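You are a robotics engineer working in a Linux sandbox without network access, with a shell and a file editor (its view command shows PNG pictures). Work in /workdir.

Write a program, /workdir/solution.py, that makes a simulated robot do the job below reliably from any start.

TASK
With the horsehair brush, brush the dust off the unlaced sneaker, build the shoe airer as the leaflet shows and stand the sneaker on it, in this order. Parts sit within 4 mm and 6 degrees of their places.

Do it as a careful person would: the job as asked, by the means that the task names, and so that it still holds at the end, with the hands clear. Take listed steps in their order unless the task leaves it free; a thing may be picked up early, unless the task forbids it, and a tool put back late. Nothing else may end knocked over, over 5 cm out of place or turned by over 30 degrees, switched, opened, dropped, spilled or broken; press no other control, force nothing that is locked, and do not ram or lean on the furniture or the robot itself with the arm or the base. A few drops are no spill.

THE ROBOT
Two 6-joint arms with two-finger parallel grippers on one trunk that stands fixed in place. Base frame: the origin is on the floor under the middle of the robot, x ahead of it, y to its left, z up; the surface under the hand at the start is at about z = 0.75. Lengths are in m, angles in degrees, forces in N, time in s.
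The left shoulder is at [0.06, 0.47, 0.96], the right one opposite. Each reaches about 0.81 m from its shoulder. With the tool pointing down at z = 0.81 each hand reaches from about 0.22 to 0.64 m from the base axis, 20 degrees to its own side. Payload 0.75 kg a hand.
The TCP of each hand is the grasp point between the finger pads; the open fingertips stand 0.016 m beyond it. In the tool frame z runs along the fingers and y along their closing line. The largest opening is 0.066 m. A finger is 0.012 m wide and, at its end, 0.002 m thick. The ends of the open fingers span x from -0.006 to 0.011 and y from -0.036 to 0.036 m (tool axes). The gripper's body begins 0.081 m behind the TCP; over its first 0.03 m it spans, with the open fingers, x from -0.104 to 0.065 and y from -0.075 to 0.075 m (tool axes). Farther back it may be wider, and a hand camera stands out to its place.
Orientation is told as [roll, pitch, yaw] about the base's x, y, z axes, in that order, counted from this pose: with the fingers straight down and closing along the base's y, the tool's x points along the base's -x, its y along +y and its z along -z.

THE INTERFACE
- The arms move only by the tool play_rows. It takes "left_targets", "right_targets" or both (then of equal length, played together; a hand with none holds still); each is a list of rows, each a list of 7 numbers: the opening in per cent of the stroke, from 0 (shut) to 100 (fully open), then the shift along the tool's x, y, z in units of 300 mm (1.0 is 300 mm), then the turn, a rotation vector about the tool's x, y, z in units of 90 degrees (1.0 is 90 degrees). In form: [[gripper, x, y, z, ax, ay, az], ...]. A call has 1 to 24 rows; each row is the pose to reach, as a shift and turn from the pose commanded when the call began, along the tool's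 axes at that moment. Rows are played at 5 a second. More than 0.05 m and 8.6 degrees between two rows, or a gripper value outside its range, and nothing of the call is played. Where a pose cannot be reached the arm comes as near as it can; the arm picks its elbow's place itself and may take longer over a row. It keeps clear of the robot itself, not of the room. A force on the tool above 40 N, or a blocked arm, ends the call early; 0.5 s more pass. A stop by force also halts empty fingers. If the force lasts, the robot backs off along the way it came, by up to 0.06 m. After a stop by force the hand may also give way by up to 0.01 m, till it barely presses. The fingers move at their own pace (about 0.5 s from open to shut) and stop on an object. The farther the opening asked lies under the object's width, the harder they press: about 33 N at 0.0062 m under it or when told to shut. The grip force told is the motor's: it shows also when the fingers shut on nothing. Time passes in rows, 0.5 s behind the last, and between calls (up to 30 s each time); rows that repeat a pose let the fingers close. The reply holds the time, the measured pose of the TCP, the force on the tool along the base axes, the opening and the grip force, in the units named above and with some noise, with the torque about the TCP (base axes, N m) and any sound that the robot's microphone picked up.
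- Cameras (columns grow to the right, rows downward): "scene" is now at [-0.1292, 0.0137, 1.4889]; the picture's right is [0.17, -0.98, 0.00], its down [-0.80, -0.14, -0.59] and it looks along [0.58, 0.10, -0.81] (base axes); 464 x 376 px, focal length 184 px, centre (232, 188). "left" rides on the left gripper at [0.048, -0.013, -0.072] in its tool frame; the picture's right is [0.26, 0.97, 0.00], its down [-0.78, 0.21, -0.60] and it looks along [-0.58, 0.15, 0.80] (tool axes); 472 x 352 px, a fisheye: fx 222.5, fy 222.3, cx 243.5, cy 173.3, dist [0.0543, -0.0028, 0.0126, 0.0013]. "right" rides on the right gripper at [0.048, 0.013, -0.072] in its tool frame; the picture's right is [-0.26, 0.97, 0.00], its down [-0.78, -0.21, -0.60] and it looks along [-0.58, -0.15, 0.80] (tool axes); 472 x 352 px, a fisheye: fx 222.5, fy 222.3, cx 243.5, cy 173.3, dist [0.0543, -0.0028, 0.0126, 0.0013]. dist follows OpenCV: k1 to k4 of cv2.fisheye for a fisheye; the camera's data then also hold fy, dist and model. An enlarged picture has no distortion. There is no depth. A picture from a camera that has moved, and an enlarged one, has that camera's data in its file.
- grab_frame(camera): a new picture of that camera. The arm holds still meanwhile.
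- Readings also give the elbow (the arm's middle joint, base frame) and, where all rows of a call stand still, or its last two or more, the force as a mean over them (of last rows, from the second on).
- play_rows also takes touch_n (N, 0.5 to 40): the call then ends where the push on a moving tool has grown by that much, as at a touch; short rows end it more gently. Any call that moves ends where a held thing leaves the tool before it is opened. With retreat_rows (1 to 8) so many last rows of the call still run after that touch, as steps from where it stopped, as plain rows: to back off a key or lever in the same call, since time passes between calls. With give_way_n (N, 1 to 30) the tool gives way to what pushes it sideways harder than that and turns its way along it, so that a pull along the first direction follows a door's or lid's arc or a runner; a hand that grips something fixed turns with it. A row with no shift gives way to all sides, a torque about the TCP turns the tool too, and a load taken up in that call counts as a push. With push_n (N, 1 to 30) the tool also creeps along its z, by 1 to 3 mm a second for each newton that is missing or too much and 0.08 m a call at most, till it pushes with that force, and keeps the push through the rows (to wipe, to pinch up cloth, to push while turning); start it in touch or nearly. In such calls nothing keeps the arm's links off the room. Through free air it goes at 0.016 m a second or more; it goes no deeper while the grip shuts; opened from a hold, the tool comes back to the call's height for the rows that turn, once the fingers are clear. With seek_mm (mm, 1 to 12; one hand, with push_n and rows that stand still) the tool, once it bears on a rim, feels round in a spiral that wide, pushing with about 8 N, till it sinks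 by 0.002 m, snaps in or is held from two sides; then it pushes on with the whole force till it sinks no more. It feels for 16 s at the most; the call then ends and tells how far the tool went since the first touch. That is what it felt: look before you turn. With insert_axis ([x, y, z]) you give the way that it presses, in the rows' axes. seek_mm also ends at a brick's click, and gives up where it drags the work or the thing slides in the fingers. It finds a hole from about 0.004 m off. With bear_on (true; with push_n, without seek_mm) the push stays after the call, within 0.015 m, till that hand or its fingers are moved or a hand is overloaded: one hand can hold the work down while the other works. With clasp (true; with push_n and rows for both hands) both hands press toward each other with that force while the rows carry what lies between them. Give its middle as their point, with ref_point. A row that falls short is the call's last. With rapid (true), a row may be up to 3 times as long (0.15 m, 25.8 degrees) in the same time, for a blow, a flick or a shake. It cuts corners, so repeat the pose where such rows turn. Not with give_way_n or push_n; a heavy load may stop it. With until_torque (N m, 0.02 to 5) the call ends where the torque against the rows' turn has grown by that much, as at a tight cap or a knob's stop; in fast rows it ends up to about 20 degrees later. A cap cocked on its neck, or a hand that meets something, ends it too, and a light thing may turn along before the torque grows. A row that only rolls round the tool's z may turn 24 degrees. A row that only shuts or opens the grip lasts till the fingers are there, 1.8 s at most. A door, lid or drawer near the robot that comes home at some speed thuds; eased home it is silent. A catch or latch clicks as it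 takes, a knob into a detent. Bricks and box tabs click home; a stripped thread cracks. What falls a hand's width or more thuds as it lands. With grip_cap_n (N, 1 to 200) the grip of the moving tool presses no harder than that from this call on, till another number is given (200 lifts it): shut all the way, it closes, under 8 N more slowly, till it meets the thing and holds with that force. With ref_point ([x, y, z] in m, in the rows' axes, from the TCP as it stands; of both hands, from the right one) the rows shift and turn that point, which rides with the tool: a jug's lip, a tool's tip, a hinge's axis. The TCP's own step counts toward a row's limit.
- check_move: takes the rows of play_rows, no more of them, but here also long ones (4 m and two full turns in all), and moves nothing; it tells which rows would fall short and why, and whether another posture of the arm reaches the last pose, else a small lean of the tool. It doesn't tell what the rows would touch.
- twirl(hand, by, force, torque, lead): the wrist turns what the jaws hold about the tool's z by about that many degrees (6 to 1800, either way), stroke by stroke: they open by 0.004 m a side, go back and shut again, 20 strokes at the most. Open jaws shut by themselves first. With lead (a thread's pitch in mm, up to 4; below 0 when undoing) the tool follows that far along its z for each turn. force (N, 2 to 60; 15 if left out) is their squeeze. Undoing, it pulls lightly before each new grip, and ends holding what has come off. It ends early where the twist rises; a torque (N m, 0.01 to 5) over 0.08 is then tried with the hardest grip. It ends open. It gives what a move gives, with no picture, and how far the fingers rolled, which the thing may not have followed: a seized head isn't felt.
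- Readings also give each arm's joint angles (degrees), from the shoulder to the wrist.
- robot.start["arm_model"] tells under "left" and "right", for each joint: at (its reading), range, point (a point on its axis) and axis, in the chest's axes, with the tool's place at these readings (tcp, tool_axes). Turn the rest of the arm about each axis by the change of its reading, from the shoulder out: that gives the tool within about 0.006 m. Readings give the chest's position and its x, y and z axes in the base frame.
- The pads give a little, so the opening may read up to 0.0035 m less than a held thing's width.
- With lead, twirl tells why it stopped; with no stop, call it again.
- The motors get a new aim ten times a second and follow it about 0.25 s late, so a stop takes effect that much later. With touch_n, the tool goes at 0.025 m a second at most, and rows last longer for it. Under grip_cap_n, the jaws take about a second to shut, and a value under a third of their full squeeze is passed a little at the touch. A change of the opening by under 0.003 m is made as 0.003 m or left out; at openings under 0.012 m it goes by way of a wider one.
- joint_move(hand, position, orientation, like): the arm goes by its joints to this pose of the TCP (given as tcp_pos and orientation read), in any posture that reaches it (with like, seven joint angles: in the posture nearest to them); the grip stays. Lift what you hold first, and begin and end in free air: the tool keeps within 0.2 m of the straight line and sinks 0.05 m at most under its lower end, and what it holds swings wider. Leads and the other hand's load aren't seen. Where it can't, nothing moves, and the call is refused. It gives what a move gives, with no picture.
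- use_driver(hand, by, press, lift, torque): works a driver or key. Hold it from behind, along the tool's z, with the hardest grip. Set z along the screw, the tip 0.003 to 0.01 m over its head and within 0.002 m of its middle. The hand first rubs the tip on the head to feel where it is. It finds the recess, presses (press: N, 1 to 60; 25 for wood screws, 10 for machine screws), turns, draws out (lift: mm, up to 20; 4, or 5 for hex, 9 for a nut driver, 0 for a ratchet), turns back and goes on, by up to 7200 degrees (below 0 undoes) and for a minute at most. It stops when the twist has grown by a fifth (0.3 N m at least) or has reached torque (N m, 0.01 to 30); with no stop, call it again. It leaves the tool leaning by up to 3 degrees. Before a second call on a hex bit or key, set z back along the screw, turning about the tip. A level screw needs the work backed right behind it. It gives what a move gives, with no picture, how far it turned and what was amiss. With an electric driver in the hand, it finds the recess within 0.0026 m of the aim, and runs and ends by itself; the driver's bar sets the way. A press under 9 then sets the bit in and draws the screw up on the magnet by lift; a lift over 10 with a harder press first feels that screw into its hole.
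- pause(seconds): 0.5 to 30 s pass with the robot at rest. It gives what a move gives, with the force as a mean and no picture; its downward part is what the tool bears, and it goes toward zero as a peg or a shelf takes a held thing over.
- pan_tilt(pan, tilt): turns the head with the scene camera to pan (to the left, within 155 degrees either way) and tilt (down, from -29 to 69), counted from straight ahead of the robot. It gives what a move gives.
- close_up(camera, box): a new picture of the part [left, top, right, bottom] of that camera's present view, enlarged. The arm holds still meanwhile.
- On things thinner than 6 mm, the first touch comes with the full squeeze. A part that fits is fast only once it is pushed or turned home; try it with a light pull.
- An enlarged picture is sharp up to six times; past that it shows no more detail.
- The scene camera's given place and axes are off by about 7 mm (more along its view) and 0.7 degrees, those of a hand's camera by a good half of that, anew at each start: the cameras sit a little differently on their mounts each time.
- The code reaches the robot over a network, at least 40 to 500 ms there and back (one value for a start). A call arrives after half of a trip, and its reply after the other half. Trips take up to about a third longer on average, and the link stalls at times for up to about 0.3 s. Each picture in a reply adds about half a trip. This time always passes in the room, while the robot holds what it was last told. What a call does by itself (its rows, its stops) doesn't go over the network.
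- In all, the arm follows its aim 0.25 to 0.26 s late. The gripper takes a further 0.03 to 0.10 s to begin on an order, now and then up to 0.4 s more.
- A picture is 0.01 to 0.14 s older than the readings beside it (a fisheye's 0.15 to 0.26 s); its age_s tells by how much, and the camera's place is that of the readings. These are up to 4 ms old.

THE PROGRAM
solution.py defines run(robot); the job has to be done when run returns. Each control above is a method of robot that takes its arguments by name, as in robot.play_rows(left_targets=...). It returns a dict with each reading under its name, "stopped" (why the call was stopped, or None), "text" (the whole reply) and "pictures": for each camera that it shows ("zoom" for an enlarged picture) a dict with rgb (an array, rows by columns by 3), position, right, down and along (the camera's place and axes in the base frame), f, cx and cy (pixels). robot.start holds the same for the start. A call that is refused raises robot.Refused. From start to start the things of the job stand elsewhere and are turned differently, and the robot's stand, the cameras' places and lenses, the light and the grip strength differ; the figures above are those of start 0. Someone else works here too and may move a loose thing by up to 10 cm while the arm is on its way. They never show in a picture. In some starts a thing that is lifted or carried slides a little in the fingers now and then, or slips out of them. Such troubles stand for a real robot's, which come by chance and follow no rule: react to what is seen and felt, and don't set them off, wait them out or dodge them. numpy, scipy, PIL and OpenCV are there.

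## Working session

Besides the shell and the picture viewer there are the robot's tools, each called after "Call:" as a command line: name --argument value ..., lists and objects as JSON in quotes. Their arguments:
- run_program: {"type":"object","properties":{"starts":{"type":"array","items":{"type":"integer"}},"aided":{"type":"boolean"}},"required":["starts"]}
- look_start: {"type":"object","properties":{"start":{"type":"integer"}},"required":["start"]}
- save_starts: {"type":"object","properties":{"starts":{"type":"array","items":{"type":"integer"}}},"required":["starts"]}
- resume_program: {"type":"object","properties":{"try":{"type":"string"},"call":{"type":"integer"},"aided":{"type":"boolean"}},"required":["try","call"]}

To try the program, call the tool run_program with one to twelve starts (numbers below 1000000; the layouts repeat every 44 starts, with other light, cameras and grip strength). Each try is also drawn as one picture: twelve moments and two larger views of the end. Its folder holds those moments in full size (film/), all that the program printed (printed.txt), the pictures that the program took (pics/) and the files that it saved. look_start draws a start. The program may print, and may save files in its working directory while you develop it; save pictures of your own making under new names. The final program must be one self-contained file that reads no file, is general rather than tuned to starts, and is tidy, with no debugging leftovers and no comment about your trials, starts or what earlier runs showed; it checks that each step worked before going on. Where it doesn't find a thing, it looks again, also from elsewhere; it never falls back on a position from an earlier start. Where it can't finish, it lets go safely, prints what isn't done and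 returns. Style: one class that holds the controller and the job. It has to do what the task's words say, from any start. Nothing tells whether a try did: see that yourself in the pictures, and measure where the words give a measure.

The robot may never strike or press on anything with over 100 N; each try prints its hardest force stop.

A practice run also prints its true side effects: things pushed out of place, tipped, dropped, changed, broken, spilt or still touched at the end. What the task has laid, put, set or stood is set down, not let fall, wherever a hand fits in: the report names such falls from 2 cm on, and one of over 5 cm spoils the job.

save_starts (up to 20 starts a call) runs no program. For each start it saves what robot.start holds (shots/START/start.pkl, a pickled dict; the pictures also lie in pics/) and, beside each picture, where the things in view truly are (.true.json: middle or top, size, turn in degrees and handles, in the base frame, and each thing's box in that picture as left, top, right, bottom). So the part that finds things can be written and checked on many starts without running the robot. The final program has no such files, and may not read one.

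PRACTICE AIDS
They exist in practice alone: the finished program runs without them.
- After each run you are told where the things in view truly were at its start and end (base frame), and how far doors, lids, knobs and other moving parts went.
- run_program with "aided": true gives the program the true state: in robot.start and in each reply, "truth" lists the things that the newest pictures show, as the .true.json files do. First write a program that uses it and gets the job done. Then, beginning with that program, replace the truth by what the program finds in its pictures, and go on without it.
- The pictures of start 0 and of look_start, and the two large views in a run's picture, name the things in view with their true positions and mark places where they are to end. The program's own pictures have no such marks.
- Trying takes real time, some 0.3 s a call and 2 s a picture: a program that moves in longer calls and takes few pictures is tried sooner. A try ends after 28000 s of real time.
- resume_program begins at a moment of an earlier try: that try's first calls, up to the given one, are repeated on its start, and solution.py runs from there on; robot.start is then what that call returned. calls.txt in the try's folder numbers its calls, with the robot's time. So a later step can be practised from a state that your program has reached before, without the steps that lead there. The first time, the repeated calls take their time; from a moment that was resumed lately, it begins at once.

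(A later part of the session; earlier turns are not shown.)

```bash
cd /workdir && cat src/d_fit.py src/e_arm.py
```

```text
# ---------------------------------------------------------------- pictures and model fitting

HUES = np.float32([[0.5, 3, 1.5], [0.5, -3, 1.5], [0.5, 0, -3]])  # weighs hue over brightness


def make_view(picture, camera, own=()):
    """A picture with its lens, its camera's frame, its gradients and things only it shows."""
    rgb = np.asarray(picture['rgb'], np.float32)
    soft = cv2.GaussianBlur(rgb, (0, 0), 0.7)
    return Record(camera=camera, own=list(own), rgb=rgb, f=picture['f'], dist=picture.get('dist'),
                  focal=np.array([picture['f'], picture.get('fy', picture['f'])]),
                  centre=np.array([picture['cx'], picture['cy']]) - 0.5,
                  slopes=[cv2.Sobel(soft, -1, k, 1 - k, ksize=3, scale=1 / 8) for k in (1, 0)],
                  level=cv2.GaussianBlur(rgb.mean(2), (0, 0), 2) + 25)


def camera_pose(picture):
    return pose(picture['position'], nearest_axes([picture[k] for k in ('right', 'down', 'along')]))


def project(view, points):
    """Pixels of points in the base frame, and whether the picture covers them."""
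    local = apply(inverse(world(view.camera)), points)
    radius = norm(local[..., :2]) + 1e-12
    angle = np.arctan2(radius, local[..., 2])
    if view.dist is None:
        out = np.tan(np.minimum(angle, 1.3))
    else:
        out = angle * np.polyval([*view.dist[::-1], 1], np.minimum(angle, 1.3) ** 2)
    pixels = local[..., :2] * (out / radius)[..., None] * view.focal + view.centre
    size = np.array(view.rgb.shape[1::-1])
    return pixels, (angle < 1.08) & ((pixels > 2) & (pixels < size - 3)).all(-1)


def sample(image, pixels):
    return cv2.remap(image, pixels.astype(np.float32), None, cv2.INTER_LINEAR,
                     borderMode=cv2.BORDER_REPLICATE)


def cast(origin, rays, things):
    """Distance, index of the thing and face normal where each ray first meets a thing."""
    depth, index = np.full(len(rays), np.inf), np.full(len(rays), -1)
    normals = np.zeros((len(rays), 3))
    for k, thing in enumerate(things):
        at, planes = world(thing), thing.shape.planes
        start, ways = apply(inverse(at), origin), rays @ at[:3, :3]
        ends = (thing.shape.bounds - start)[:, None] / (ways + 1e-12)
        near = np.flatnonzero(ends.min(0).max(1) < np.minimum(ends.max(0).min(1), depth))
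        rate = (ways[near] @ planes[..., :3].reshape(-1, 3).T).reshape(len(near), len(planes), 6)
        rate[rate == 0] = 1e-12
        length = (planes[..., 3] - planes[..., :3] @ start) / rate
        entry = np.where(rate < 0, length, -np.inf)
        first = entry.max(2)
        leave = np.where(rate > 0, length, np.inf).min(2)
        first[(first > leave) | (first < 0)] = np.inf
        rows, best = np.arange(len(near)), first.argmin(1)
        face = planes[best, entry[rows, best].argmax(1), :3]
        hit = first[rows, best] < depth[near]
        depth[near[hit]], index[near[hit]] = first[rows, best][hit], k
        normals[near[hit]] = face[hit] @ at[:3, :3].T
    return depth, index, normals


def tones(things, index, normals):
    """The colours to expect where rays have met things; not a number where that isn't known."""
    colours = np.array([thing.shape.colour or (np.nan,) * 3 for thing in things] + [(np.nan,) * 3])
    return colours[index] * (0.7 + 0.3 * normals[..., 2:])


def visible_edges(view, things, wanted):
    """The edge points of the wanted things that a view shows, with the contrast to expect."""
    eye, things = world(view.camera)[:3, 3], things + view.own
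    ranks = np.array([wanted.index(thing) if thing in wanted else -1 for thing in things] + [-1])
    found = [np.zeros((0, 10))]
    for thing, rank in zip(things, ranks):
        if rank >= 0:
            at, shape = world(thing), thing.shape
            points, tangents = apply(at, shape.points), shape.tangents @ at[:3, :3].T
            spacing = shape.pitch * view.f * norm(np.cross(unit(points - eye), tangents))
            share = np.minimum(1, spacing / norm(points - eye) / 5)
            keep = project(view, points)[1] & (np.arange(len(points)) * 0.618034 % 1 < share)
            swell = (shape.points * shape.swell) @ at[:3, :3].T
            found.append(np.c_[points, tangents, swell, np.full(len(points), rank)][keep])
    points, tangents, swell, owner = np.split(np.vstack(found), [3, 6, 9], axis=1)
    owner = owner[:, 0].astype(int)
    away = norm(points - eye)
    aside = unit(np.cross(points - eye, tangents)) * (away / view.f)[:, None]
    depth, index, normals = (a.reshape(2, len(points), *a.shape[1:]) for a in cast(
        eye, unit(np.vstack([points - 1.3 * aside, points + 1.3 * aside]) - eye), things))
    tone = tones(things, index, normals)
    flat = (index[0] == index[1]) & ((normals[0] * normals[1]).sum(1) > 0.9)
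    side, rows = (ranks[index[1]] == owner).astype(int), np.arange(len(points))
    keep = (depth.min(0) > away * (1 - 6 / view.f) - MM) & (ranks[index[side, rows]] == owner) & ~flat
    contrast = (tone[1] - tone[0]) / (tone.mean((0, 2))[:, None] + 25)
    # A shadow can turn a somewhat brighter ground into a darker one: there only the hue counts.
    ratio, grey = tone[side, rows].sum(1) / tone[1 - side, rows].sum(1), unit(tone.sum(0))
    shaded = (index[0] != index[1]) & (normals[1 - side, rows, 2] > 0.98) & (abs(ratio - 0.75) < 0.25)
    contrast = np.nan_to_num(contrast - grey * (shaded * (contrast * grey).sum(1))[:, None])
    return Record(points=points[keep], tangents=tangents[keep], aside=aside[keep],
                  owner=owner[keep], contrast=contrast[keep], side=side[keep],
                  tone=tone[side, rows][keep], swell=swell[keep])


def edge_peaks(view, pixels, normals, contrast, glossy, span):
    """Offsets and strengths of the four best colour steps across each model edge. At a glossy
    thing the step may also go the other way."""
    offsets = np.arange(-span, span + 1.0)
    line = pixels[:, None] + offsets[:, None] * normals[:, None]
    along = normals[:, None, ::-1] * (1, -1)
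    slope = sum(sample(image, line + k * along) * normals[:, axis, None, None]
                for axis, image in enumerate(view.slopes) for k in (-1.5, 0, 1.5)) / 3
    signed = (norm(contrast) > 0.2)[:, None]
    answer = np.where(signed, (slope * unit(contrast)[:, None]).sum(2), norm(slope))
    answer[glossy] = np.maximum(answer, 0.7 * norm(slope))[glossy]
    before, here, after = answer[:, :-2], answer[:, 1:-1], answer[:, 2:]
    strength = np.maximum(here, 0) / sample(view.level, line)[:, 1:-1]
    strength *= (here >= before) & (here > after)
    place = offsets[1:-1] + (after - before) / (2 * np.maximum(2 * here - before - after, 1e-6))
    best = np.argsort(-strength * np.exp(-(offsets[1:-1] / span) ** 2), axis=1)[:, :4]
    strength = np.take_along_axis(strength, best, 1)
    expected = np.where(signed, 0.03 + 0.04 * norm(contrast)[:, None], 0.06)
    return (np.take_along_axis(place, best, 1).clip(-span, span),
            strength ** 2 / (strength ** 2 + expected ** 2), signed[:, 0])


def linearise(views, things, wanted, free, doubt):
    """Edge offsets in all views, and how they change with the free frames' parameters and with
    the size of each wanted thing."""
    parts = []
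    for view in views:
        edges = visible_edges(view, things, wanted)
        if not len(edges.points):
            continue
        pixels = project(view, edges.points)[0]
        rate = np.stack([project(view, edges.points + 1e-5 * axis)[0] - pixels
                         for axis in np.eye(3)], 2) / 1e-5
        normals = unit(np.einsum('nik,nk->ni', rate, edges.tangents))[:, ::-1] * (1, -1)
        pull = np.einsum('ni,nik->nk', normals, rate)
        sign = np.sign((pull * edges.aside).sum(1))[:, None]
        normals, pull = normals * sign, pull * sign
        columns = []
        for node, scale in free:
            at = world(node)
            moves = np.array([hangs_on(thing, node) for thing in wanted], float)[edges.owner]
            moves -= hangs_on(view.camera, node)
            lever = np.cross(edges.points - at[:3, 3], pull)
            columns.append(np.c_[pull @ at[:3, :3], lever @ at[:3, :3]] @ scale * moves[:, None])
        columns.append((pull * edges.swell).sum(1)[:, None] * np.eye(len(wanted))[edges.owner])
        slope = np.hstack(columns)
        glossy, rough = np.array([(thing.shape.glossy, thing.shape.rough) for thing in wanted])[edges.owner].T
        blur = np.hypot(1, rough * norm(pull))[:, None]
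        span = max(2.5 * doubt * np.percentile(norm(slope), 90), 3 + 2 * blur.max())
        places, *more = edge_peaks(view, pixels, normals, edges.contrast, glossy > 0, int(min(span, 60)))
        parts.append((slope / blur, places / blur, *more, edges.owner))
    return [np.concatenate(column) for column in zip(*parts)]


def fit(views, things, wanted, free, tries=1):
    """Move the free frames, each given as (frame, spread), till the models meet the pictures.

    Several guesses are drawn from the spreads and annealed side by side. The result tells for
    each wanted thing how many clear edge points it should show and how many of them were met, and
    what doubt is left.
    """
    homes = [node.at for node, _ in free]
    cuts = np.cumsum([scale.shape[1] for _, scale in free])
    state = np.zeros(cuts[-1])
    result = Record(met=np.zeros(len(wanted)), count=np.zeros(len(wanted)), support=0)
    for doubt, count in ((1.0, tries), (0.1, 1), (0.0, 1)):
        measured = linearise(views, things, wanted, free, doubt)
        if not measured:
            return result
        slope, places, strengths, signed, owner = measured
        slope = slope[:, slope.any(0) | (np.arange(slope.shape[1]) < cuts[-1])]
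        state = np.pad(state[:cuts[-1]], (0, slope.shape[1] - cuts[-1]))
        identity, weight = np.eye(len(state)), np.where(signed, 0.3, 0.15)
        steps = np.random.default_rng(0).normal(size=(count, len(state)))
        steps[0] = 0
        widest = np.clip(doubt * np.median(norm(slope)) * (0.3 if count > 1 else 0.7), 1.2, 8)
        for width in np.geomspace(widest, 0.8, 10 if doubt else 5):
            errors = places - (steps @ slope.T)[..., None]
            belief = strengths * np.exp(-0.5 * (errors / width) ** 2)
            total = belief.sum(2) + 0.1
            normal = (slope.T * (weight * (1 - 0.1 / total))[:, None]) @ slope / width ** 2
            force = (weight * (belief * errors).sum(2) / total) @ slope / width ** 2
            steps += np.linalg.solve(normal + identity, (force - state - steps)[..., None])[..., 0]
        scores = np.log(total / 0.1) @ weight - 0.5 * norm(state + steps) ** 2
        best = scores.argmax()
        state += steps[best]
        for (node, scale), home, part in zip(free, homes, np.split(state, cuts)):
            node.at = home @ moved(np.eye(4), scale @ part)
    met = (strengths * (np.abs(errors[best]) < 1.3)).max(1) > 0.3
    result.met, result.count = (np.bincount(owner, a, len(wanted)) for a in (met & signed, signed))
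    rates = slope[:, :2].T ** 2 * signed
    spare = 2 * rates.max()
    result.support = ((rates @ met + spare) / (rates.sum(1) + spare + 1e-9)).min()
    left = np.linalg.inv(normal[best] + identity)
    result.doubt = [scale @ left[end - scale.shape[1]:end, end - scale.shape[1]:end] @ scale.T
                    for (_, scale), end in zip(free, cuts)]
    return result


def search(view, things, thing, extent, grain, yaws, count):
    """The likeliest poses of a thing that stands within an extent of where it is put, with scores.

    The picture is mapped onto level planes. There the colours and the steps in colour that the
    model should show at its edges are compared, for each place and each turn.
    """
    home, eye = thing.at, world(view.camera)[:3, 3]
    centre, size = home[:3, 3], np.round(np.array(extent) / grain).astype(int)
    border = round((norm(thing.shape.corners).max() + 0.04) / grain)
    cells = np.stack(np.meshgrid(*(np.arange(-n - border, n + border + 1) for n in size), [0],
                                 indexing='ij'), -1)[:, :, 0] * grain
    soft = cv2.GaussianBlur(view.rgb, (0, 0), 0.5 * grain * view.f / norm(centre - eye))
    levels = centre + np.arange(0.008, 0.14, 0.016)[:, None] * (0, 0, 1)
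    planes = [np.log(sample(soft, project(view, level + cells)[0]) + 25) for level in levels]
    rays = unit(levels[0] + cells[::7, ::7].reshape(-1, 3) - eye)
    expected = np.log(tones(things, *cast(eye, rays, things)[1:]) + 25)
    light = np.nanmedian(planes[0][::7, ::7].reshape(-1, 3) - expected, axis=0)
    scores = np.zeros((len(yaws), *2 * size + 1), np.float32)
    for score, yaw in zip(scores, yaws):
        thing.at = pose(centre, spin(z=yaw)[:3, :3] @ home[:3, :3])
        edges = visible_edges(view, things, thing.parts)
        for k in np.linspace(0, len(edges.side) - 1, 80 if len(edges.side) else 0).astype(int):
            level = np.abs(levels[:, 2] - edges.points[k, 2]).argmin()
            rays = edges.points[k] + np.outer((0, 1), edges.aside[k]) - eye
            spot, beside = (eye - centre + rays * (levels[level] - eye)[2] / rays[:, 2:])[:, :2] / grain
            starts = np.round(spot + border + np.outer((-1.5, 1.5), unit(beside - spot))).astype(int)
            seen = [planes[level][a:a + len(score), b:b + score.shape[1]] for a, b in starts]
            weights = np.float32(edges.contrast[k] / (0.04 + 0.3 * norm(edges.contrast[k]) ** 2))
            wrong = (seen[edges.side[k]] - np.float32(light + np.log(edges.tone[k] + 25))) @ HUES
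            score += np.clip((seen[1] - seen[0]) @ weights, -0.5, 1) + np.maximum(1 - norm(wrong), -0.5)
    thing.at, places = home, []
    for _ in range(count):
        k, row, column = np.unravel_index(scores.argmax(), scores.shape)
        x, y = (np.array([row, column]) - size) * grain
        places.append((scores.max() / 160, pose(centre + (x, y, 0), spin(z=yaws[k])[:3, :3] @ home[:3, :3])))
        near = np.abs(np.sin((np.array(yaws) - yaws[k]) * DEG)) < 0.4
        scores[near, max(row - 8, 0):row + 9, max(column - 8, 0):column + 9] = -np.inf
    return places


# ---------------------------------------------------------------- arms

JOINTS = [0, 1, 3, 4, 5, 6]  # the model's third joint is fixed
DOWN = spin(y=180)
STROKE = 66 * MM
REACH = 0.597  # shoulder to wrist, short of a straight elbow
FRICTION = np.array([0.12, 0.72, 0.36, 0.15, 0.22, 0.12]) * DEG  # how far a joint trails its aim
SAG = np.array([0, 3.2, 1.0, 0, 0, 0]) * DEG  # per metre of lever
# What the readings may be off by: joint offsets, bending per metre of lever, a part that changes
# with the posture, and the place of the base.
ERRORS = np.r_[np.array([1, 1, 1, 2, 2, 2]) * DEG, [1.5 * DEG] * 6,
               [1.2 * MM] * 3, [0.35 * DEG] * 3, [8 * MM] * 3]
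PASSING = slice(12, 18)


def reading(reply, name):
    return pose(reply[name + '_tcp_pos']) @ spin(*reply[name + '_orientation']) @ DOWN


def make_arm(start, name):
    """An arm's joint axes from the robot's own description, its body and its state."""
    model = start['arm_model'][name]
    chest = pose(start['chest position'], np.array(start['chest axes']).T)
    rows = {key: np.array(model[key], float)[JOINTS] for key in ('at', 'range', 'point', 'axis')}
    tool, home = frame(reading(start, name)), rows['at'] * DEG
    mount = inverse(tool.at) @ camera_pose(start['pictures'][name])
    arm = Record(name=name, home=home, limits=rows['range'] * DEG,
                 home_tool=chest @ pose(model['tcp'], nearest_axes(model['tool_axes'])),
                 points=apply(chest, rows['point']), axes=unit(rows['axis'] @ chest[:3, :3].T),
                 tool=tool, mount=mount, camera=frame(mount, tool), pod=frame(None, tool, CAMERA_POD),
                 fingers=[frame(None, tool, shape) for shape in FINGERS], forearm=frame(shape=FOREARM),
                 joints=home, aim=home, trail=np.zeros(6),
                 errors=np.zeros(len(ERRORS)), doubt=np.diag(ERRORS ** 2),
                 opening=STROKE, width=STROKE, held=None, hold=frame(None, tool), origin=None)
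    arm.body = arm.fingers + [frame(None, *pair) for pair in zip(arm.fingers, KNUCKLES)]
    arm.body += [frame(None, tool, PALM), arm.forearm]
    return arm


def forward(arm, joints):
    """The tool's pose as the motors tell it, its Jacobian and the places of the joints."""
    axes, place, points, ways = np.eye(3), np.zeros(3), [], []
    for point, axis, angle in zip(arm.points, arm.axes, joints - arm.home):
        points.append(axes @ point + place)
        ways.append(axes @ axis)
        axes = axes @ turn(axis * angle)
        place = points[-1] - axes @ point
    tool, points, ways = pose(place, axes) @ arm.home_tool, np.array(points), np.array(ways)
    return tool, np.vstack([np.cross(ways, tool[:3, 3] - points).T, ways.T]), points


def error_rates(jacobian):
    """How the tool's pose changes with each of the ERRORS."""
    return np.hstack([jacobian, jacobian * jacobian[2], np.eye(6), np.eye(6, 3)])


def true_forward(arm, joints):
    """The same with the errors that the pictures have shown."""
    tool, jacobian, points = forward(arm, joints + arm.errors[:6])
    return moved(tool, error_rates(jacobian)[:, 6:] @ arm.errors[6:]), jacobian, points


def solve(model, arm, target, joints):
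    """Joint angles near the given ones at which a model of the arm meets the target, or None."""
    for _ in range(20):
        tool, jacobian, _ = model(arm, joints)
        error = gap(tool, target)
        if np.abs(error).max() < 2e-5:
            return joints
        step = np.linalg.solve(jacobian.T @ jacobian + 1e-6 * np.eye(6), jacobian.T @ error)
        joints = joints + step * min(1, 0.5 / np.abs(step).max())
    return None


def wrist_of(arm, tool):
    """Where the wrist is, seen from the shoulder."""
    return apply(tool @ inverse(arm.home_tool), arm.points[4]) - arm.points[1]


def stretch(arm, tool):
    """How far the wrist is from the shoulder; the readings' errors shift it a little."""
    return norm(wrist_of(arm, tool) - arm.errors[-3:])


def within_reach(arm, tool):
    """Whether a pose may be planned for; the last millimetres are kept for corrections."""
    return stretch(arm, tool) < REACH + 3 * MM


def leeway(arm, joints):
    return np.minimum(joints - arm.limits[:, 0], arm.limits[:, 1] - joints).min()


def plain_joints(arm, target):
    """The elbow-up posture in which an arm that doesn't bend meets a pose within its reach."""
    axes, wrist = arm.axes, wrist_of(arm, target) - arm.errors[-3:]
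    upper, fore = arm.points[[2, 4]] - arm.points[[1, 2]]
    bend = angle_about(axes[2], upper, fore)
    cosine = (wrist @ wrist - upper @ upper - fore @ fore) / (2 * norm(upper) * norm(fore))
    elbow = math.copysign(math.acos(min(cosine, 1)), bend) - bend
    waist = angle_about(axes[0], upper + fore, wrist)
    first, third = turn(axes[0] * waist), turn(axes[2] * elbow)
    shoulder = angle_about(axes[1], upper + third @ fore, wrist @ first)
    rest = (first @ turn(axes[1] * shoulder) @ third).T @ target[:3, :3] @ arm.home_tool[:3, :3].T
    changes = [waist, shoulder, elbow]
    for axis, pointer in axes[[(3, 5), (4, 5), (5, 4)], :]:
        changes.append(angle_about(axis, pointer, rest @ pointer))
        rest = turn(-axis * changes[-1]) @ rest
    return (arm.home + changes - arm.errors[:6] + math.pi) % math.tau - math.pi


def joints_for(arm, target):
    """The posture for a pose of the tool, or None if it is out of reach."""
    if not 0.2 < stretch(arm, target) < REACH + 7 * MM:
        return None
    joints = plain_joints(arm, target)
    joints = solve(true_forward, arm, target, joints) if leeway(arm, joints) > 0 else None
    return None if joints is None or leeway(arm, joints) < 3 * DEG or joints[4] < 12 * DEG else joints


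def effort(arm, joints):
    """A cost for a posture: far from the present one, near a joint's limit, with a straight wrist
    or a straight elbow."""
    reach = stretch(arm, true_forward(arm, joints)[0])
    return (np.abs(joints - arm.joints).max() / 3 + max(0, 25 - leeway(arm, joints) / DEG) / 5
            + 0.7 / math.sin(joints[4]) + max(0, reach - 0.55) / 0.02)


def drawn_in(arm, target):
    """The pose moved level toward the shoulder, as far as it lies out of reach."""
    wrist = wrist_of(arm, target) - arm.errors[-3:]
    excess = norm(wrist[:2]) - math.sqrt(max(REACH ** 2 - wrist[2] ** 2, 0.05))
    return shift(*-max(excess, 0) * unit(wrist[:2])) @ target


def path_through(arm, joints, corners, pace):
    """Postures, a row apart, along straight lines through poses; None if one is out of reach."""
    path = [joints]
    for corner in corners:
        first, last = path[-1], joints_for(arm, corner)
        if last is None:
            return None
        start = true_forward(arm, first)[0]
        step, swing = gap(start, corner), np.abs(last - first).max()
        count = math.ceil(max(norm(step[:3]) / pace, norm(step[3:]) / 0.12, swing / 0.12, 1))
        for share in np.arange(1, count) / count:
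            target, guess = moved(start, step * share), first + (last - first) * share
            if swing > math.pi / 2:
                target[:3, :3] = true_forward(arm, guess)[0][:3, :3]
            path.append(solve(true_forward, arm, drawn_in(arm, target), guess))
            if path[-1] is None or np.abs(path[-1] - path[-2]).max() > 0.4:
                return None
        path.append(last)
    return path[1:]


def set_body(arm, joints, width):
    """Put the arm's frames in a posture."""
    arm.tool.at, jacobian, points = true_forward(arm, joints)
    for finger, side in zip(arm.fingers, (1, -1)):
        finger.at = shift(y=side * width / 2)
    back, across = unit(points[2] - points[4]), jacobian[3:, 2]
    arm.forearm.at = pose(points[4], nearest_axes([back, across, np.cross(back, across)]))


def set_joints(arm, told):
    """Follow a reading of the tool's pose; what was learned about the last posture fades."""
    joints = solve(forward, arm, told, arm.joints)
    keep = np.ones(len(ERRORS))
    keep[PASSING] = math.exp(-norm(joints - arm.joints) / 0.6 - 0.01)
    arm.errors *= keep
    arm.doubt = arm.doubt * np.outer(keep, keep) + np.diag(ERRORS ** 2 * (1 - keep ** 2))
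    arm.joints = joints
    set_body(arm, joints, arm.width)


def tool_rates(arm):
    """The error rates along the tool's own axes."""
    tool, jacobian, _ = true_forward(arm, arm.joints)
    return np.kron(np.eye(2), tool[:3, :3].T) @ error_rates(jacobian)


def learn(arm, doubt_left):
    """Kalman update of the arm's errors, after a fit has moved its tool frame."""
    step = gap(np.eye(4), inverse(true_forward(arm, arm.joints)[0]) @ arm.tool.at)
    rates = tool_rates(arm)
    before = rates @ arm.doubt @ rates.T
    gain = arm.doubt @ rates.T @ np.linalg.inv(before)
    arm.errors += gain @ step
    arm.doubt -= gain @ (before - doubt_left) @ gain.T


def lead(arm, joints, trail):
    """How far the motors' aim has to be ahead of the joints, for friction and weight."""
    return FRICTION * trail + SAG * forward(arm, joints)[1][2]
```

```bash
cd /workdir && cat src/f_kinds.py src/g_control.py
```

```text
# ---------------------------------------------------------------- how the things are found and held

TABLE_TOP, BOARD_TOP = 0.75, 0.756
FINGERTIP = shift(4.2 * MM, 0, 17.9 * MM)


def rolled(angle, height):
    return shift(z=height * MM) @ spin(x=angle) @ shift(z=-height * MM)


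def leaning(shape, height, angles):
    """A thing rolled onto an edge, as a slanting hand takes or leaves it; each pose with a cost."""
    poses = [rolled(angle, height) for angle in angles]
    return [((angle / 10) ** 2, shift(z=-apply(at, shape.corners)[:, 2].min()) @ at)
            for angle, at in zip(angles, poses)]


def rolled_back(lean, width):
    """How far the brush has failed to roll with a slanting hand. It holds the fingers wider then."""
    askew = np.interp(width / MM, (39.2, 41.3, 43.7), (0, 8, 22))
    return rolled(-np.clip(turn_of(lean)[0] / DEG, -askew, askew), 32)


def grasps_along(site, offsets, tilts, leans, flips=(0, 0)):
    """Tool poses that close across a site's x axis with the fingertips at it. Each has a cost;
    flips gives that of having the hand's camera behind the fingers and ahead of them."""
    return [Record(key=object(), leans=leans, cost=abs(offset) / 40 + (tilt / 25) ** 2 + flips[flip],
                   at=site @ shift(offset * MM, 0, 5 * MM * math.sin(abs(tilt) * DEG))
                   @ spin(y=tilt) @ spin(z=180 * flip) @ DOWN @ inverse(FINGERTIP))
            for offset, tilt, flip in itertools.product(offsets, tilts, (0, 1))]


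def backed_off(tool, height):
    """A tool's pose raised by some height in the plane of its fingers."""
    way = (0, 0, 1) - tool[2, 1] * tool[:3, 1]
    return shift(*way * height / way[2]) @ tool


def pinches(side, x, tilts, cost=0):
    """Grasps of the wall beside the sneaker's ankle, on its right (-1) or its left side (1)."""
    wall = shift(x * MM, side * 38 * MM, 60 * MM) @ spin(x=8.5 * side, z=8.5 * side)
    return grasps_along(wall, [0], tilts, leaning(SNEAKER[0], 76, np.arange(0, 29, 7) * -side),
                        (cost + 1 - side, cost + 1 + side))


# A search goes by grain and yaws; sharpness is the share of the edges that a good fit meets. The
# fingers are open by gape round a thing, within widths on it, and reach down its sides by depth.
# play: how it may shift in them. slack: how far from its place it may end.
FIXTURE_KIND = dict(sharpness=0.9, grain=4 * MM, yaws=range(-45, 46, 5))
PART_KIND = dict(play=spread([1.5, 0.2, 1], [0.5, 2, 0.4]), slack=4 * MM)
SIDE_KIND = dict(PART_KIND, sharpness=0.85, grain=3 * MM, yaws=range(0, 360, 4),
                 gape=26 * MM, widths=(4 * MM, 13 * MM), depth=35 * MM,
                 grasps=grasps_along(shift(z=34 * MM) @ spin(z=90), (-15, 0), range(-30, 31, 10),
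                                     leaning(SIDE, 0, [0])))
SLAT_KIND = dict(PART_KIND, sharpness=0.92, grain=2 * MM, yaws=range(0, 180, 4),
                 gape=27 * MM, widths=(11 * MM, 20 * MM), depth=12 * MM,
                 grasps=grasps_along(shift(z=3.5 * MM), range(-26, 27, 13), range(-40, 41, 10),
                                     leaning(SLAT, 9, (0, -10, 10, -20, 20))))
HEEL_STOP_KIND = dict(SLAT_KIND, sharpness=0.85, gape=38 * MM, depth=22 * MM,
                      grasps=grasps_along(shift(z=20 * MM), range(-26, 27, 13), range(-40, 41, 10),
                                          leaning(HEEL_STOP, 28, (0, -15, 15, -24, 24, -30, 30))))
BRUSH_LEANS = leaning(BRUSH[1], 32, (0, -8, 8, -16, 16, -22, 22))
# For brushing it is held at the end that works, where a push has no leverage on the grip. Its
# other end is on the camera's side.
BRUSHING_GRASPS = [grasp for grasp in grasps_along(shift(z=18 * MM), (-38, 38), (-12, -3, 6), BRUSH_LEANS[:3])
                   if grasp.at[0, 0] * grasp.at[0, 3] < 0]
BRUSH_KIND = dict(sharpness=0.98, grain=3 * MM, yaws=range(0, 180, 8), slack=8 * MM,
                  gape=58 * MM, widths=(34 * MM, 45 * MM), depth=24 * MM,
                  play=spread([1.5, 0.6, 1.5], [2.5, 3, 1]),
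                  grasps=grasps_along(shift(z=18 * MM), range(-24, 25, 12), range(-50, 51, 10),
                                      BRUSH_LEANS))
PINCHES = {side: pinches(side, -66, [-10]) for side in (-1, 1)}
SNEAKER_KIND = dict(sharpness=0.58, grain=4 * MM, yaws=range(0, 360, 8), slack=9 * MM,
                    gape=36 * MM, widths=(4 * MM, 21 * MM), depth=32 * MM,
                    grasps=sum((PINCHES[side] + pinches(side, -82, (0, 10, 20), 3) for side in (-1, 1)), []),
                    play=spread([1.5, 0.3, 1.2], [3, 3, 2]))


# ---------------------------------------------------------------- places

def tipped(y, z, angle):
    """A side with its high end tipped down, from that end's shift in millimetres."""
    return shift(0, (y - 124.8) * MM, z * MM) @ spin(x=angle) @ shift(y=124.8 * MM)


# The ways into a place, as poses seen from it. A side is hardly shorter than its slot: one end
# goes in first and slides up to the slot's end, then the other end comes down.
LAY_DOWN = [shift(z=12 * MM), shift(z=-4 * MM)]
BACK_IN = [shift(x * MM, 0, z * MM) for x, z in ((7, 14), (4, 3), (1, -3))]
DROP_IN = [shift(z=z * MM) for z in (21, 14, 14, -2.5)]
SLIDE_IN = [tipped(*step) for step in ((5, 23, 3), (5, 17, 3), (5, 7, 3), (-2, 7, 3), (-2, 7, 3),
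                                       (-2, 7, 3), (-2, 6, 0), (0, -2.5, 0))]


def make_place(at, parent, entry=LAY_DOWN, cost=0):
    return frame(at, parent, entry=entry, cost=cost)


def fits_between(thing, width):
    return thing.widths[0] < width < thing.widths[1]


def sits(thing, places, share=1):
    return any(misplaced(thing, world(place)).max() < share * thing.slack for place in places)


# ---------------------------------------------------------------- the dusty part of the sneaker

def upper_at(along, up):
    """Points on the sneaker's upper. along counts the stations from the heel by the right side
    round the toe; up is 0 at the sole, 1 at half height, 2 at the top and 3 on the middle line."""
    rings = SNEAKER_RINGS[1:] * MM
    loop = np.concatenate([rings[..., [0, 1, 3]], rings[:, ::-1, [0, 2, 3]]], 1)
    grid = np.concatenate([loop, (loop[-1:] + loop[-1:, ::-1]) / 2 + (0, 0, 2 * MM)])
    where = np.broadcast_arrays(np.expand_dims(up, -1), np.expand_dims(along, -1), range(3))
    return ndimage.map_coordinates(grid, where, order=1, mode='grid-wrap')


def make_patch(side, along, up):
    """A part of the upper: points for lengthwise strokes that rise and fall over it, its axes
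    (along, up and out), and spots to watch."""
    u, v = 11.5 + side * (11.5 - np.mean(along)), np.mean(up)
    length, height = np.ptp(along) / 2, np.ptp(up) / 2
    ahead = unit(upper_at(u + 0.7, v) - upper_at(u - 0.7, v))
    out = unit(np.cross(ahead, upper_at(u, v + 0.45) - upper_at(u, v - 0.45)))
    phases, shares = np.arange(18) * math.tau / 18, np.linspace(-1, 1, 8)
    return Record(key=object(), side=side, gain=0, axes=np.array([ahead, np.cross(out, ahead), out]).T,
                  points=upper_at(u + length * np.cos(3 * phases), v + height * np.sin(phases + 0.35)),
                  spots=upper_at(u + 0.7 * length * shares, v + 1.2 * height * shares[:, None]))


def make_patches():
    """Two rows of patches from heel to toe on either side. All of the heel goes with the right."""
    low, high = (0.35, 0.85), (1.3, 1.75)
    heel = [make_patch(-1, along, up) for along in ((-2.5, -0.7), (-0.3, 1.5)) for up in (low, high)]
    return heel + [make_patch(side, along, up) for side in (-1, 1) for along, up in (
        ((1.9, 3.3), low), ((1.9, 3.3), high), ((3.5, 4.8), low), ((3.5, 4.7), high),
        ((5.0, 6.2), low), ((4.85, 5.95), high), ((6.4, 7.6), low), ((6.0, 7.1), high),
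        ((7.8, 9.1), (0.45, 1.05)), ((7.2, 8.4), (1.4, 1.75)), ((9.0, 10.7), (0.85, 1.45)),
        ((8.0, 9.6), (1.9, 2.5)))]


def brush_poses(patch, end):
    """Poses of the brush across a patch's strokes, with a corner at one end of its bristles at the
    origin and the rest slanting away; each with a cost. Strokes along the brush would turn it in
    the fingers."""
    for roll, pitch, yaw in itertools.product((-23, 23), (19, 11, 4), (0, -30, 30)):
        at = pose(axes=patch.axes) @ spin(roll, pitch * end, 90 * end + yaw)
        corner = min(BRUSH[1].corners, key=lambda corner: apply(at, corner) @ patch.axes[:, 2])
        yield Record(cost=((19 - pitch) / 9) ** 2 + abs(yaw) / 25, at=at @ shift(*-corner))


# ---------------------------------------------------------------- the controller and the job

PARKED = {'left': shift(0.28, 0.66, 1.08) @ spin(z=40) @ DOWN,
          'right': shift(0.33, -0.55, 1.13) @ spin(z=-40) @ DOWN}
ON_TABLE = spread([3, 3, 0], [0, 0, 2])
# Offsets of the brush from a patch: before and after a rub, and the farthest, with their points.
STAND_OFF = np.array([0, 0, 45]) * MM
STROKE_ENDS = [(3, np.array([0, 6, -13]) * MM), (12, np.array([0, 0, -13]) * MM)]
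HEAD_DOUBT = spread([4, 4, 10], 0.45)
MOUNT_DOUBT = spread([3, 3, 5], 0.3)


class ShoeCare:
    """The controller and the job. A step that goes wrong raises RuntimeError."""

    def __init__(self, robot):
        self.robot = robot
        self.arms = [make_arm(robot.start, name) for name in ('left', 'right')]
        self.head = frame()
        self.board = make_thing('board', BOARD, CLEATS, **FIXTURE_KIND)
        self.foot = make_thing('foot', FOOT, **FIXTURE_KIND)
        self.sides = [make_thing('side', SIDE, **SIDE_KIND) for _ in range(2)]
        self.heel_stop = make_thing('heel stop', HEEL_STOP, **HEEL_STOP_KIND)
        self.slats = [make_thing('slat', SLAT, **SLAT_KIND) for _ in range(5)]
        self.brush = make_thing('brush', *BRUSH, **BRUSH_KIND)
        self.sneaker = make_thing('sneaker', *SNEAKER, **SNEAKER_KIND)
        self.table = frame(shape=TABLE)
        self.room = [self.table, frame(shape=PLATFORM)]
        self.known = []
        self.patches = make_patches()
        self.dusty = list(self.patches)
        self.pans = itertools.cycle((0, 15, -15))
        self.grasp, self.shunned = None, []
        self.read(robot.start)

    # ------------------------------------------------------------ moving

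    def read(self, reply):
        for arm in self.arms:
            arm.width = reply[arm.name + '_gripper_width']
            arm.joints, before = np.array(reply[arm.name + '_joint angles'])[JOINTS] * DEG, arm.joints
            if norm(arm.joints - before) < 1:
                arm.joints = before
            set_joints(arm, reading(reply, arm.name))

    def drive(self, arm, path):
        """Play postures as rows, each with its lead."""
        start, old_trail = arm.joints, arm.trail
        bias = arm.aim - start - lead(arm, start, old_trail)
        place, trail, aims = start, old_trail, []
        for joints in path:
            moves = np.abs(joints - place) > 0.04 * DEG
            place, trail = np.where(moves, joints, place), np.where(moves, np.sign(joints - place), trail)
            if not aims and np.abs(trail - old_trail).max() > 1:
                aims.append(start + bias + lead(arm, start, trail))
            aims.append(place + bias + lead(arm, place, trail))
        self.play(arm, aims)
        arm.trail = trail

    def play(self, arm, aims):
        """Send the motors' aims as rows that aren't too long, and keep track of what is commanded."""
        chain = [arm.aim]
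        for aim in aims:
            step = gap(forward(arm, chain[-1])[0], forward(arm, aim)[0])
            count = 1 + int(max(norm(step[:3]) / 0.047, norm(step[3:]) / 0.14))
            chain += list(np.linspace(chain[-1], aim, count + 1)[1:])
        for first in range(1, len(chain), 24):
            part, start = chain[first:first + 24], arm.joints
            back = inverse(forward(arm, arm.aim)[0])
            steps = [gap(np.eye(4), back @ forward(arm, aim)[0]) for aim in part]
            rows = [[100 * arm.opening / STROKE, *step[:3] / 0.3, *step[3:] / (90 * DEG)]
                    for step in steps]
            reply = self.robot.play_rows(**{arm.name + '_targets': np.array(rows).tolist()})
            self.read(reply)
            if reply['stopped']:
                arm.trail = np.sign(arm.joints - start)
                arm.aim = arm.joints + lead(arm, arm.joints, arm.trail)
                raise RuntimeError('the %s hand was stopped' % arm.name)
            arm.aim = part[-1]

    def go(self, arm, *corners, pace=8 * MM):
        """Take the tool along straight lines through poses. Returns the posture planned for the last."""
        path = path_through(arm, arm.joints, corners, pace)
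        if path is None:
            raise RuntimeError('a pose is out of the %s hand\'s reach' % arm.name)
        self.drive(arm, path)
        return path[-1]

    def lift(self, arm, height, pace=8 * MM):
        self.go(arm, drawn_in(arm, shift(z=height) @ arm.tool.at), pace=pace)

    def settle(self, arm):
        """Take the lead out of the motors' aim, so that an arm which is to stay doesn't creep on."""
        self.play(arm, [arm.aim - FRICTION * arm.trail])
        arm.trail = np.zeros(6)

    def grip(self, arm, opening, rows=3):
        arm.opening = opening
        self.play(arm, [arm.aim] * rows)

    def clearance(self, arm, joints, width, spared=(), enough=25 * MM):
        """The least gap between an arm, with what it holds, and all else. The fingers and their
        load may come near the spared things."""
        set_body(arm, joints, width)
        load = arm.held.parts if arm.held else []
        moving = arm.body + [arm.pod] + load
        others = [other for other in self.in_sight() if other not in moving]
        (low, high), (other_low, other_high) = bounds_of(moving), bounds_of(others)
        apart = np.maximum(low[:, None] - other_high, other_low - high[:, None]).max(2)
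        for i, j in np.argwhere(apart < enough):
            if enough > 0 and not (others[j] in spared and moving[i] in arm.fingers + load):
                enough = distance(moving[i], others[j], enough)
        set_body(arm, arm.joints, arm.width)
        return enough

    def route(self, arm, target, margins=(0, 20 * MM, 2 * MM)):
        """Postures that lead up, across and down to a pose, as low as these legs keep their
        margins; or None."""
        start, width = arm.tool.at, arm.width if arm.held else arm.opening
        lowest, highest = sorted((start[2, 3], target[2, 3]))
        for level in np.arange(min(highest, lowest + 0.06), 1.2, 0.02):
            path = [arm.joints]
            corners = [drawn_in(arm, shift(z=max(level - end[2, 3], 0)) @ end) for end in (start, target)]
            for corner, margin in zip(corners + [target], margins):
                leg = path_through(arm, path[-1], [corner], 35 * MM)
                if leg is None or margin and any(self.clearance(arm, joints, width, (), margin) < margin
                                                 for joints in leg + path[-1:]):
                    break
                path += leg
            else:
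                return path[1:]
        return None

    def travel(self, arm, target):
        for margins in ((2, 20, 2), (2, 6, 2), (0, 20, 2), (0, 4, 1)):
            path = self.route(arm, target, np.array(margins) * MM)
            if path:
                return self.drive(arm, path)
        raise RuntimeError('no free way for the %s hand' % arm.name)

    def park(self, arm):
        """Take a hand out of the other one's way and out of the scene camera's view."""
        if norm(gap(arm.tool.at, PARKED[arm.name])[:3]) > 0.04:
            self.travel(arm, PARKED[arm.name])
```

```bash
cd /workdir && cat src/h_see.py
```

```text
    # ------------------------------------------------------------ looking

    def hand_view(self, arm):
        picture = self.robot.grab_frame(camera=arm.name)['pictures'][arm.name]
        set_joints(arm, camera_pose(picture) @ inverse(arm.mount))
        return make_view(picture, arm.camera)

    def head_view(self, points):
        """The scene camera's enlarged picture of some points."""
        pixels = project(self.overview, points)[0]
        size = np.array(self.overview.rgb.shape[1::-1])
        half = size * np.clip((np.ptp(pixels, axis=0) / size).max(), 1 / 6, 0.99) / 2
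        middle = np.clip((pixels.min(0) + pixels.max(0)) / 2, half, size - half)
        reply = self.robot.close_up(camera='scene', box=np.r_[middle - half, middle + half].tolist())
        return make_view(reply['pictures']['zoom'], self.head)

    def view_of(self, thing, margin=10 * MM):
        corners = apply(world(thing), thing.corners)
        return self.head_view(np.vstack([corners + step for step in block((-1, 1), (-1, 1), (0, 1)) / MM * margin]))

    def in_sight(self):
        return (self.room + [part for thing in self.known for part in thing.parts]
                + [part for arm in self.arms for part in arm.body])

    def measure(self, views, things, loose, arm=None, tries=24, least=0.6):
        """Fit the loose frames, and an arm's tool, to the views. Tells whether enough of each
        thing's edges were met; if not, nothing changes."""
        free = list(loose)
        if arm:
            rates = tool_rates(arm)
            free.append((arm.tool, np.linalg.cholesky(rates @ arm.doubt @ rates.T)))
        homes = [node.at for node, _ in free]
        wanted = [part for other in self.known for part in other.parts] + (arm.fingers if arm else [])
        result = fit(views, self.in_sight(), wanted, free, tries)
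        for thing in things:
            own = [part in thing.parts for part in wanted]
            share = result.met[own].sum() / max(result.count[own].sum(), 20)
            if min(share, result.support + 0.1) < least * thing.sharpness:
                for (node, _), home in zip(free, homes):
                    node.at = home
                return False
        if arm:
            learn(arm, result.doubt[-1])
        return True

    def calibrate_camera(self, arm):
        """Find how the hand's camera sits on its mount, from the fingers at two openings."""
        views = []
        for opening in (STROKE / 3, STROKE):
            self.grip(arm, opening, 5)
            views.append(self.hand_view(arm))
            for part in arm.body[:4]:
                views[-1].own.append(frame(inverse(arm.tool.at) @ world(part), arm.tool, part.shape))
        fingers = views[0].own[:2] + views[1].own[:2]
        fits = []
        for x, y in ((0, 0), (0, 4), (0, -4), (4, 0), (-4, 0)):
            arm.camera.at = arm.mount @ shift(x * MM, y * MM)
            for tries in (64, 1):
                result = fit(views, [self.table], fingers, [(arm.camera, MOUNT_DOUBT)], tries)
            fits.append((result.met.sum() / max(result.count.sum(), 20), arm.camera.at))
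        share, arm.camera.at = max(fits, key=lambda pair: pair[0])
        if share < 0.6:
            raise RuntimeError('the %s camera does not show its fingers' % arm.name)

    def calibrate_arm(self, arm):
        """Learn the errors of an arm's readings from views of the foot in unlike postures."""
        side, seen = math.copysign(1, arm.points[0, 1]), 0
        for roll, pitch, yaw in ((0, 0, 0), (-35, 0, 70), (0, -35, -50), (-15, 15, -20), (-15, -15, 30)):
            target = drawn_in(arm, world(self.foot) @ shift(0, 0, 0.17)
                              @ spin(side * roll, pitch) @ spin(z=side * yaw) @ DOWN)
            if self.route(arm, target):
                self.travel(arm, target)
                seen += self.measure([self.hand_view(arm)], [self.foot], [], arm, tries=96, least=0.75)
            if seen == 3:
                return self.park(arm)
        raise RuntimeError('the %s hand does not see the foot' % arm.name)

    def survey(self):
        """Find the board with the foot and the sides, and with them the scene camera's place."""
        self.read(self.robot.pan_tilt(pan=next(self.pans), tilt=55))
        picture = self.robot.grab_frame(camera='scene')['pictures']['scene']
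        self.head.at = camera_pose(picture)
        self.overview = make_view(picture, self.head)
        self.foot.parent, self.foot.at = None, shift(0.42, 0.05, BOARD_TOP)
        places = search(self.overview, [frame(shape=TABLE), frame(self.foot.at, None, BOARD), self.foot],
                        self.foot, (0.2, 0.35), 5 * MM, range(-12, 13, 4), 3)
        self.known = [self.board, self.foot] + self.sides
        for thing, x, y in zip(self.known[1:], (0, -0.05, 0.05), (0, 0.275, 0.275)):
            thing.parent, thing.at = self.board, shift(x, y)
        for _, self.board.at in places:
            views = [self.head_view(apply(self.board.at, block((-130, 130), (y - 160, y + 160), (0, 50))))
                     for y in (280, 0, -280)]
            loose = [(self.board, spread([8, 8, 0], [0, 0, 1])), (self.head, HEAD_DOUBT)]
            loose += [(thing, spread([1, 1.5, 0], [0, 0, 0.3])) for thing in self.known[1:]]
            if self.measure(views, [self.foot], loose, tries=64):
                self.room[2:] = [frame(None, self.board, KEEP_OUT)]
                return
        self.known = []
        raise RuntimeError('the board with the foot was not found')

    def grounded(self, at, eye):
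        """A pose moved along the line of sight onto the table, the board or the foot."""
        floors = [self.table] + [thing for thing in (self.board, self.foot) if thing in self.known]
        height = 1 - cast(np.r_[at[:2, 3], 1], np.array([[0, 0, -1.0]]), floors)[0][0]
        ray = at[:3, 3] - eye
        return shift(*ray * (height - at[2, 3]) / ray[2]) @ at

    def spot(self, view, group, centre, extent):
        """Search a view for like things that are not known. Those found become known; the others
        are returned."""
        like = group[0]
        probe = make_thing(like.name, *(part.shape for part in like.parts))
        probe.at = shift(*centre[:2], (TABLE_TOP + BOARD_TOP) / 2)
        things, places = self.in_sight() + probe.parts, []
        for score, at in search(view, things, probe, extent, like.grain, like.yaws, 3 + 2 * len(group)):
            probe.at = self.grounded(at, world(view.camera)[:3, 3])
            if not any(overlap(probe, other) for other in self.known):
                for scale, tries in ((2, 32), (1, 1)):
                    result = fit([view], things, probe.parts, [(probe, scale * ON_TABLE)], tries)
                in_full = len(visible_edges(view, probe.parts, probe.parts).points)
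                share = result.met.sum() / max(result.count.sum(), 0.5 * in_full, 20) / like.sharpness
                if min(share, result.support / like.sharpness) > 0.75:
                    places.append((share + score, probe.at))
        missing = list(group)
        for _, probe.at in sorted(places, key=lambda place: -place[0]):
            if missing and not any(overlap(probe, other) for other in self.known):
                thing = missing.pop(0)
                flip = like.yaws.stop == 180 and world(thing)[:3, 0] @ probe.at[:3, 0] < 0
                thing.parent, thing.at = None, probe.at @ spin(z=180 * flip)
                self.known.append(thing)
        return missing

    def views_from_hands(self, centre):
        """Pictures of a spot from each empty hand that can get above it."""
        for arm in sorted(self.arms, key=lambda arm: norm(arm.points[1] - centre)):
            target = drawn_in(arm, shift(centre[0] - 0.03, centre[1], TABLE_TOP + 0.22) @ DOWN)
            if not arm.held and norm(target[:2, 3] - centre[:2]) < 0.22 and self.route(arm, target):
                arm.opening = STROKE
                self.travel(arm, target)
                view = self.hand_view(arm)
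                self.park(arm)
                yield view

    def find(self, group, centre, extent):
        """Find like things round a centre, else anywhere on and behind the board: with the scene
        camera, and with the hands' cameras."""
        self.known = [thing for thing in self.known if thing not in group]
        tiles = apply(world(self.board), list(itertools.product((0, 0.22), (-0.33, -0.11, 0.11, 0.33), [0])))
        tiles = [(tile, (0.13, 0.13)) for tile in tiles[norm(tiles - centre).argsort()]]
        looks = [(False, centre, extent), (True, centre, extent)]
        looks += [(False, *tile) for tile in tiles] + [(True, *tile) for tile in tiles[:3]]
        for by_hand, middle, extent in looks:
            reach = np.array(extent) + np.abs(group[0].shape.corners).max()
            middle = np.r_[middle[:2], TABLE_TOP]
            for view in self.views_from_hands(middle) if by_hand else [
                    self.head_view(middle + block((-1, 1), (-1, 1), (0, 1)) / MM * (*reach, 0.03))]:
                group = self.spot(view, group, middle, extent)
                if not group:
                    return
        raise RuntimeError('the %s was not found' % group[0].name)

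    def refresh(self, thing):
        """Measure a thing that no hand holds, and search for it if it isn't where it was. The
        parts of the airer hide each other, so less of them has to show."""
        if thing in self.known:
            view = self.view_of(thing, 20 * MM)
            tests = [(1, 24, 0.75), (3, 96, 0.75)] + [(0.3, 1, 0.5)] * hangs_on(thing, self.foot)
            if any(self.measure([view], [thing], [(thing, scale * ON_TABLE)], None, tries, least)
                   for scale, tries, least in tests):
                return
        self.find([thing], world(thing)[:3, 3], (0.12, 0.12))
```

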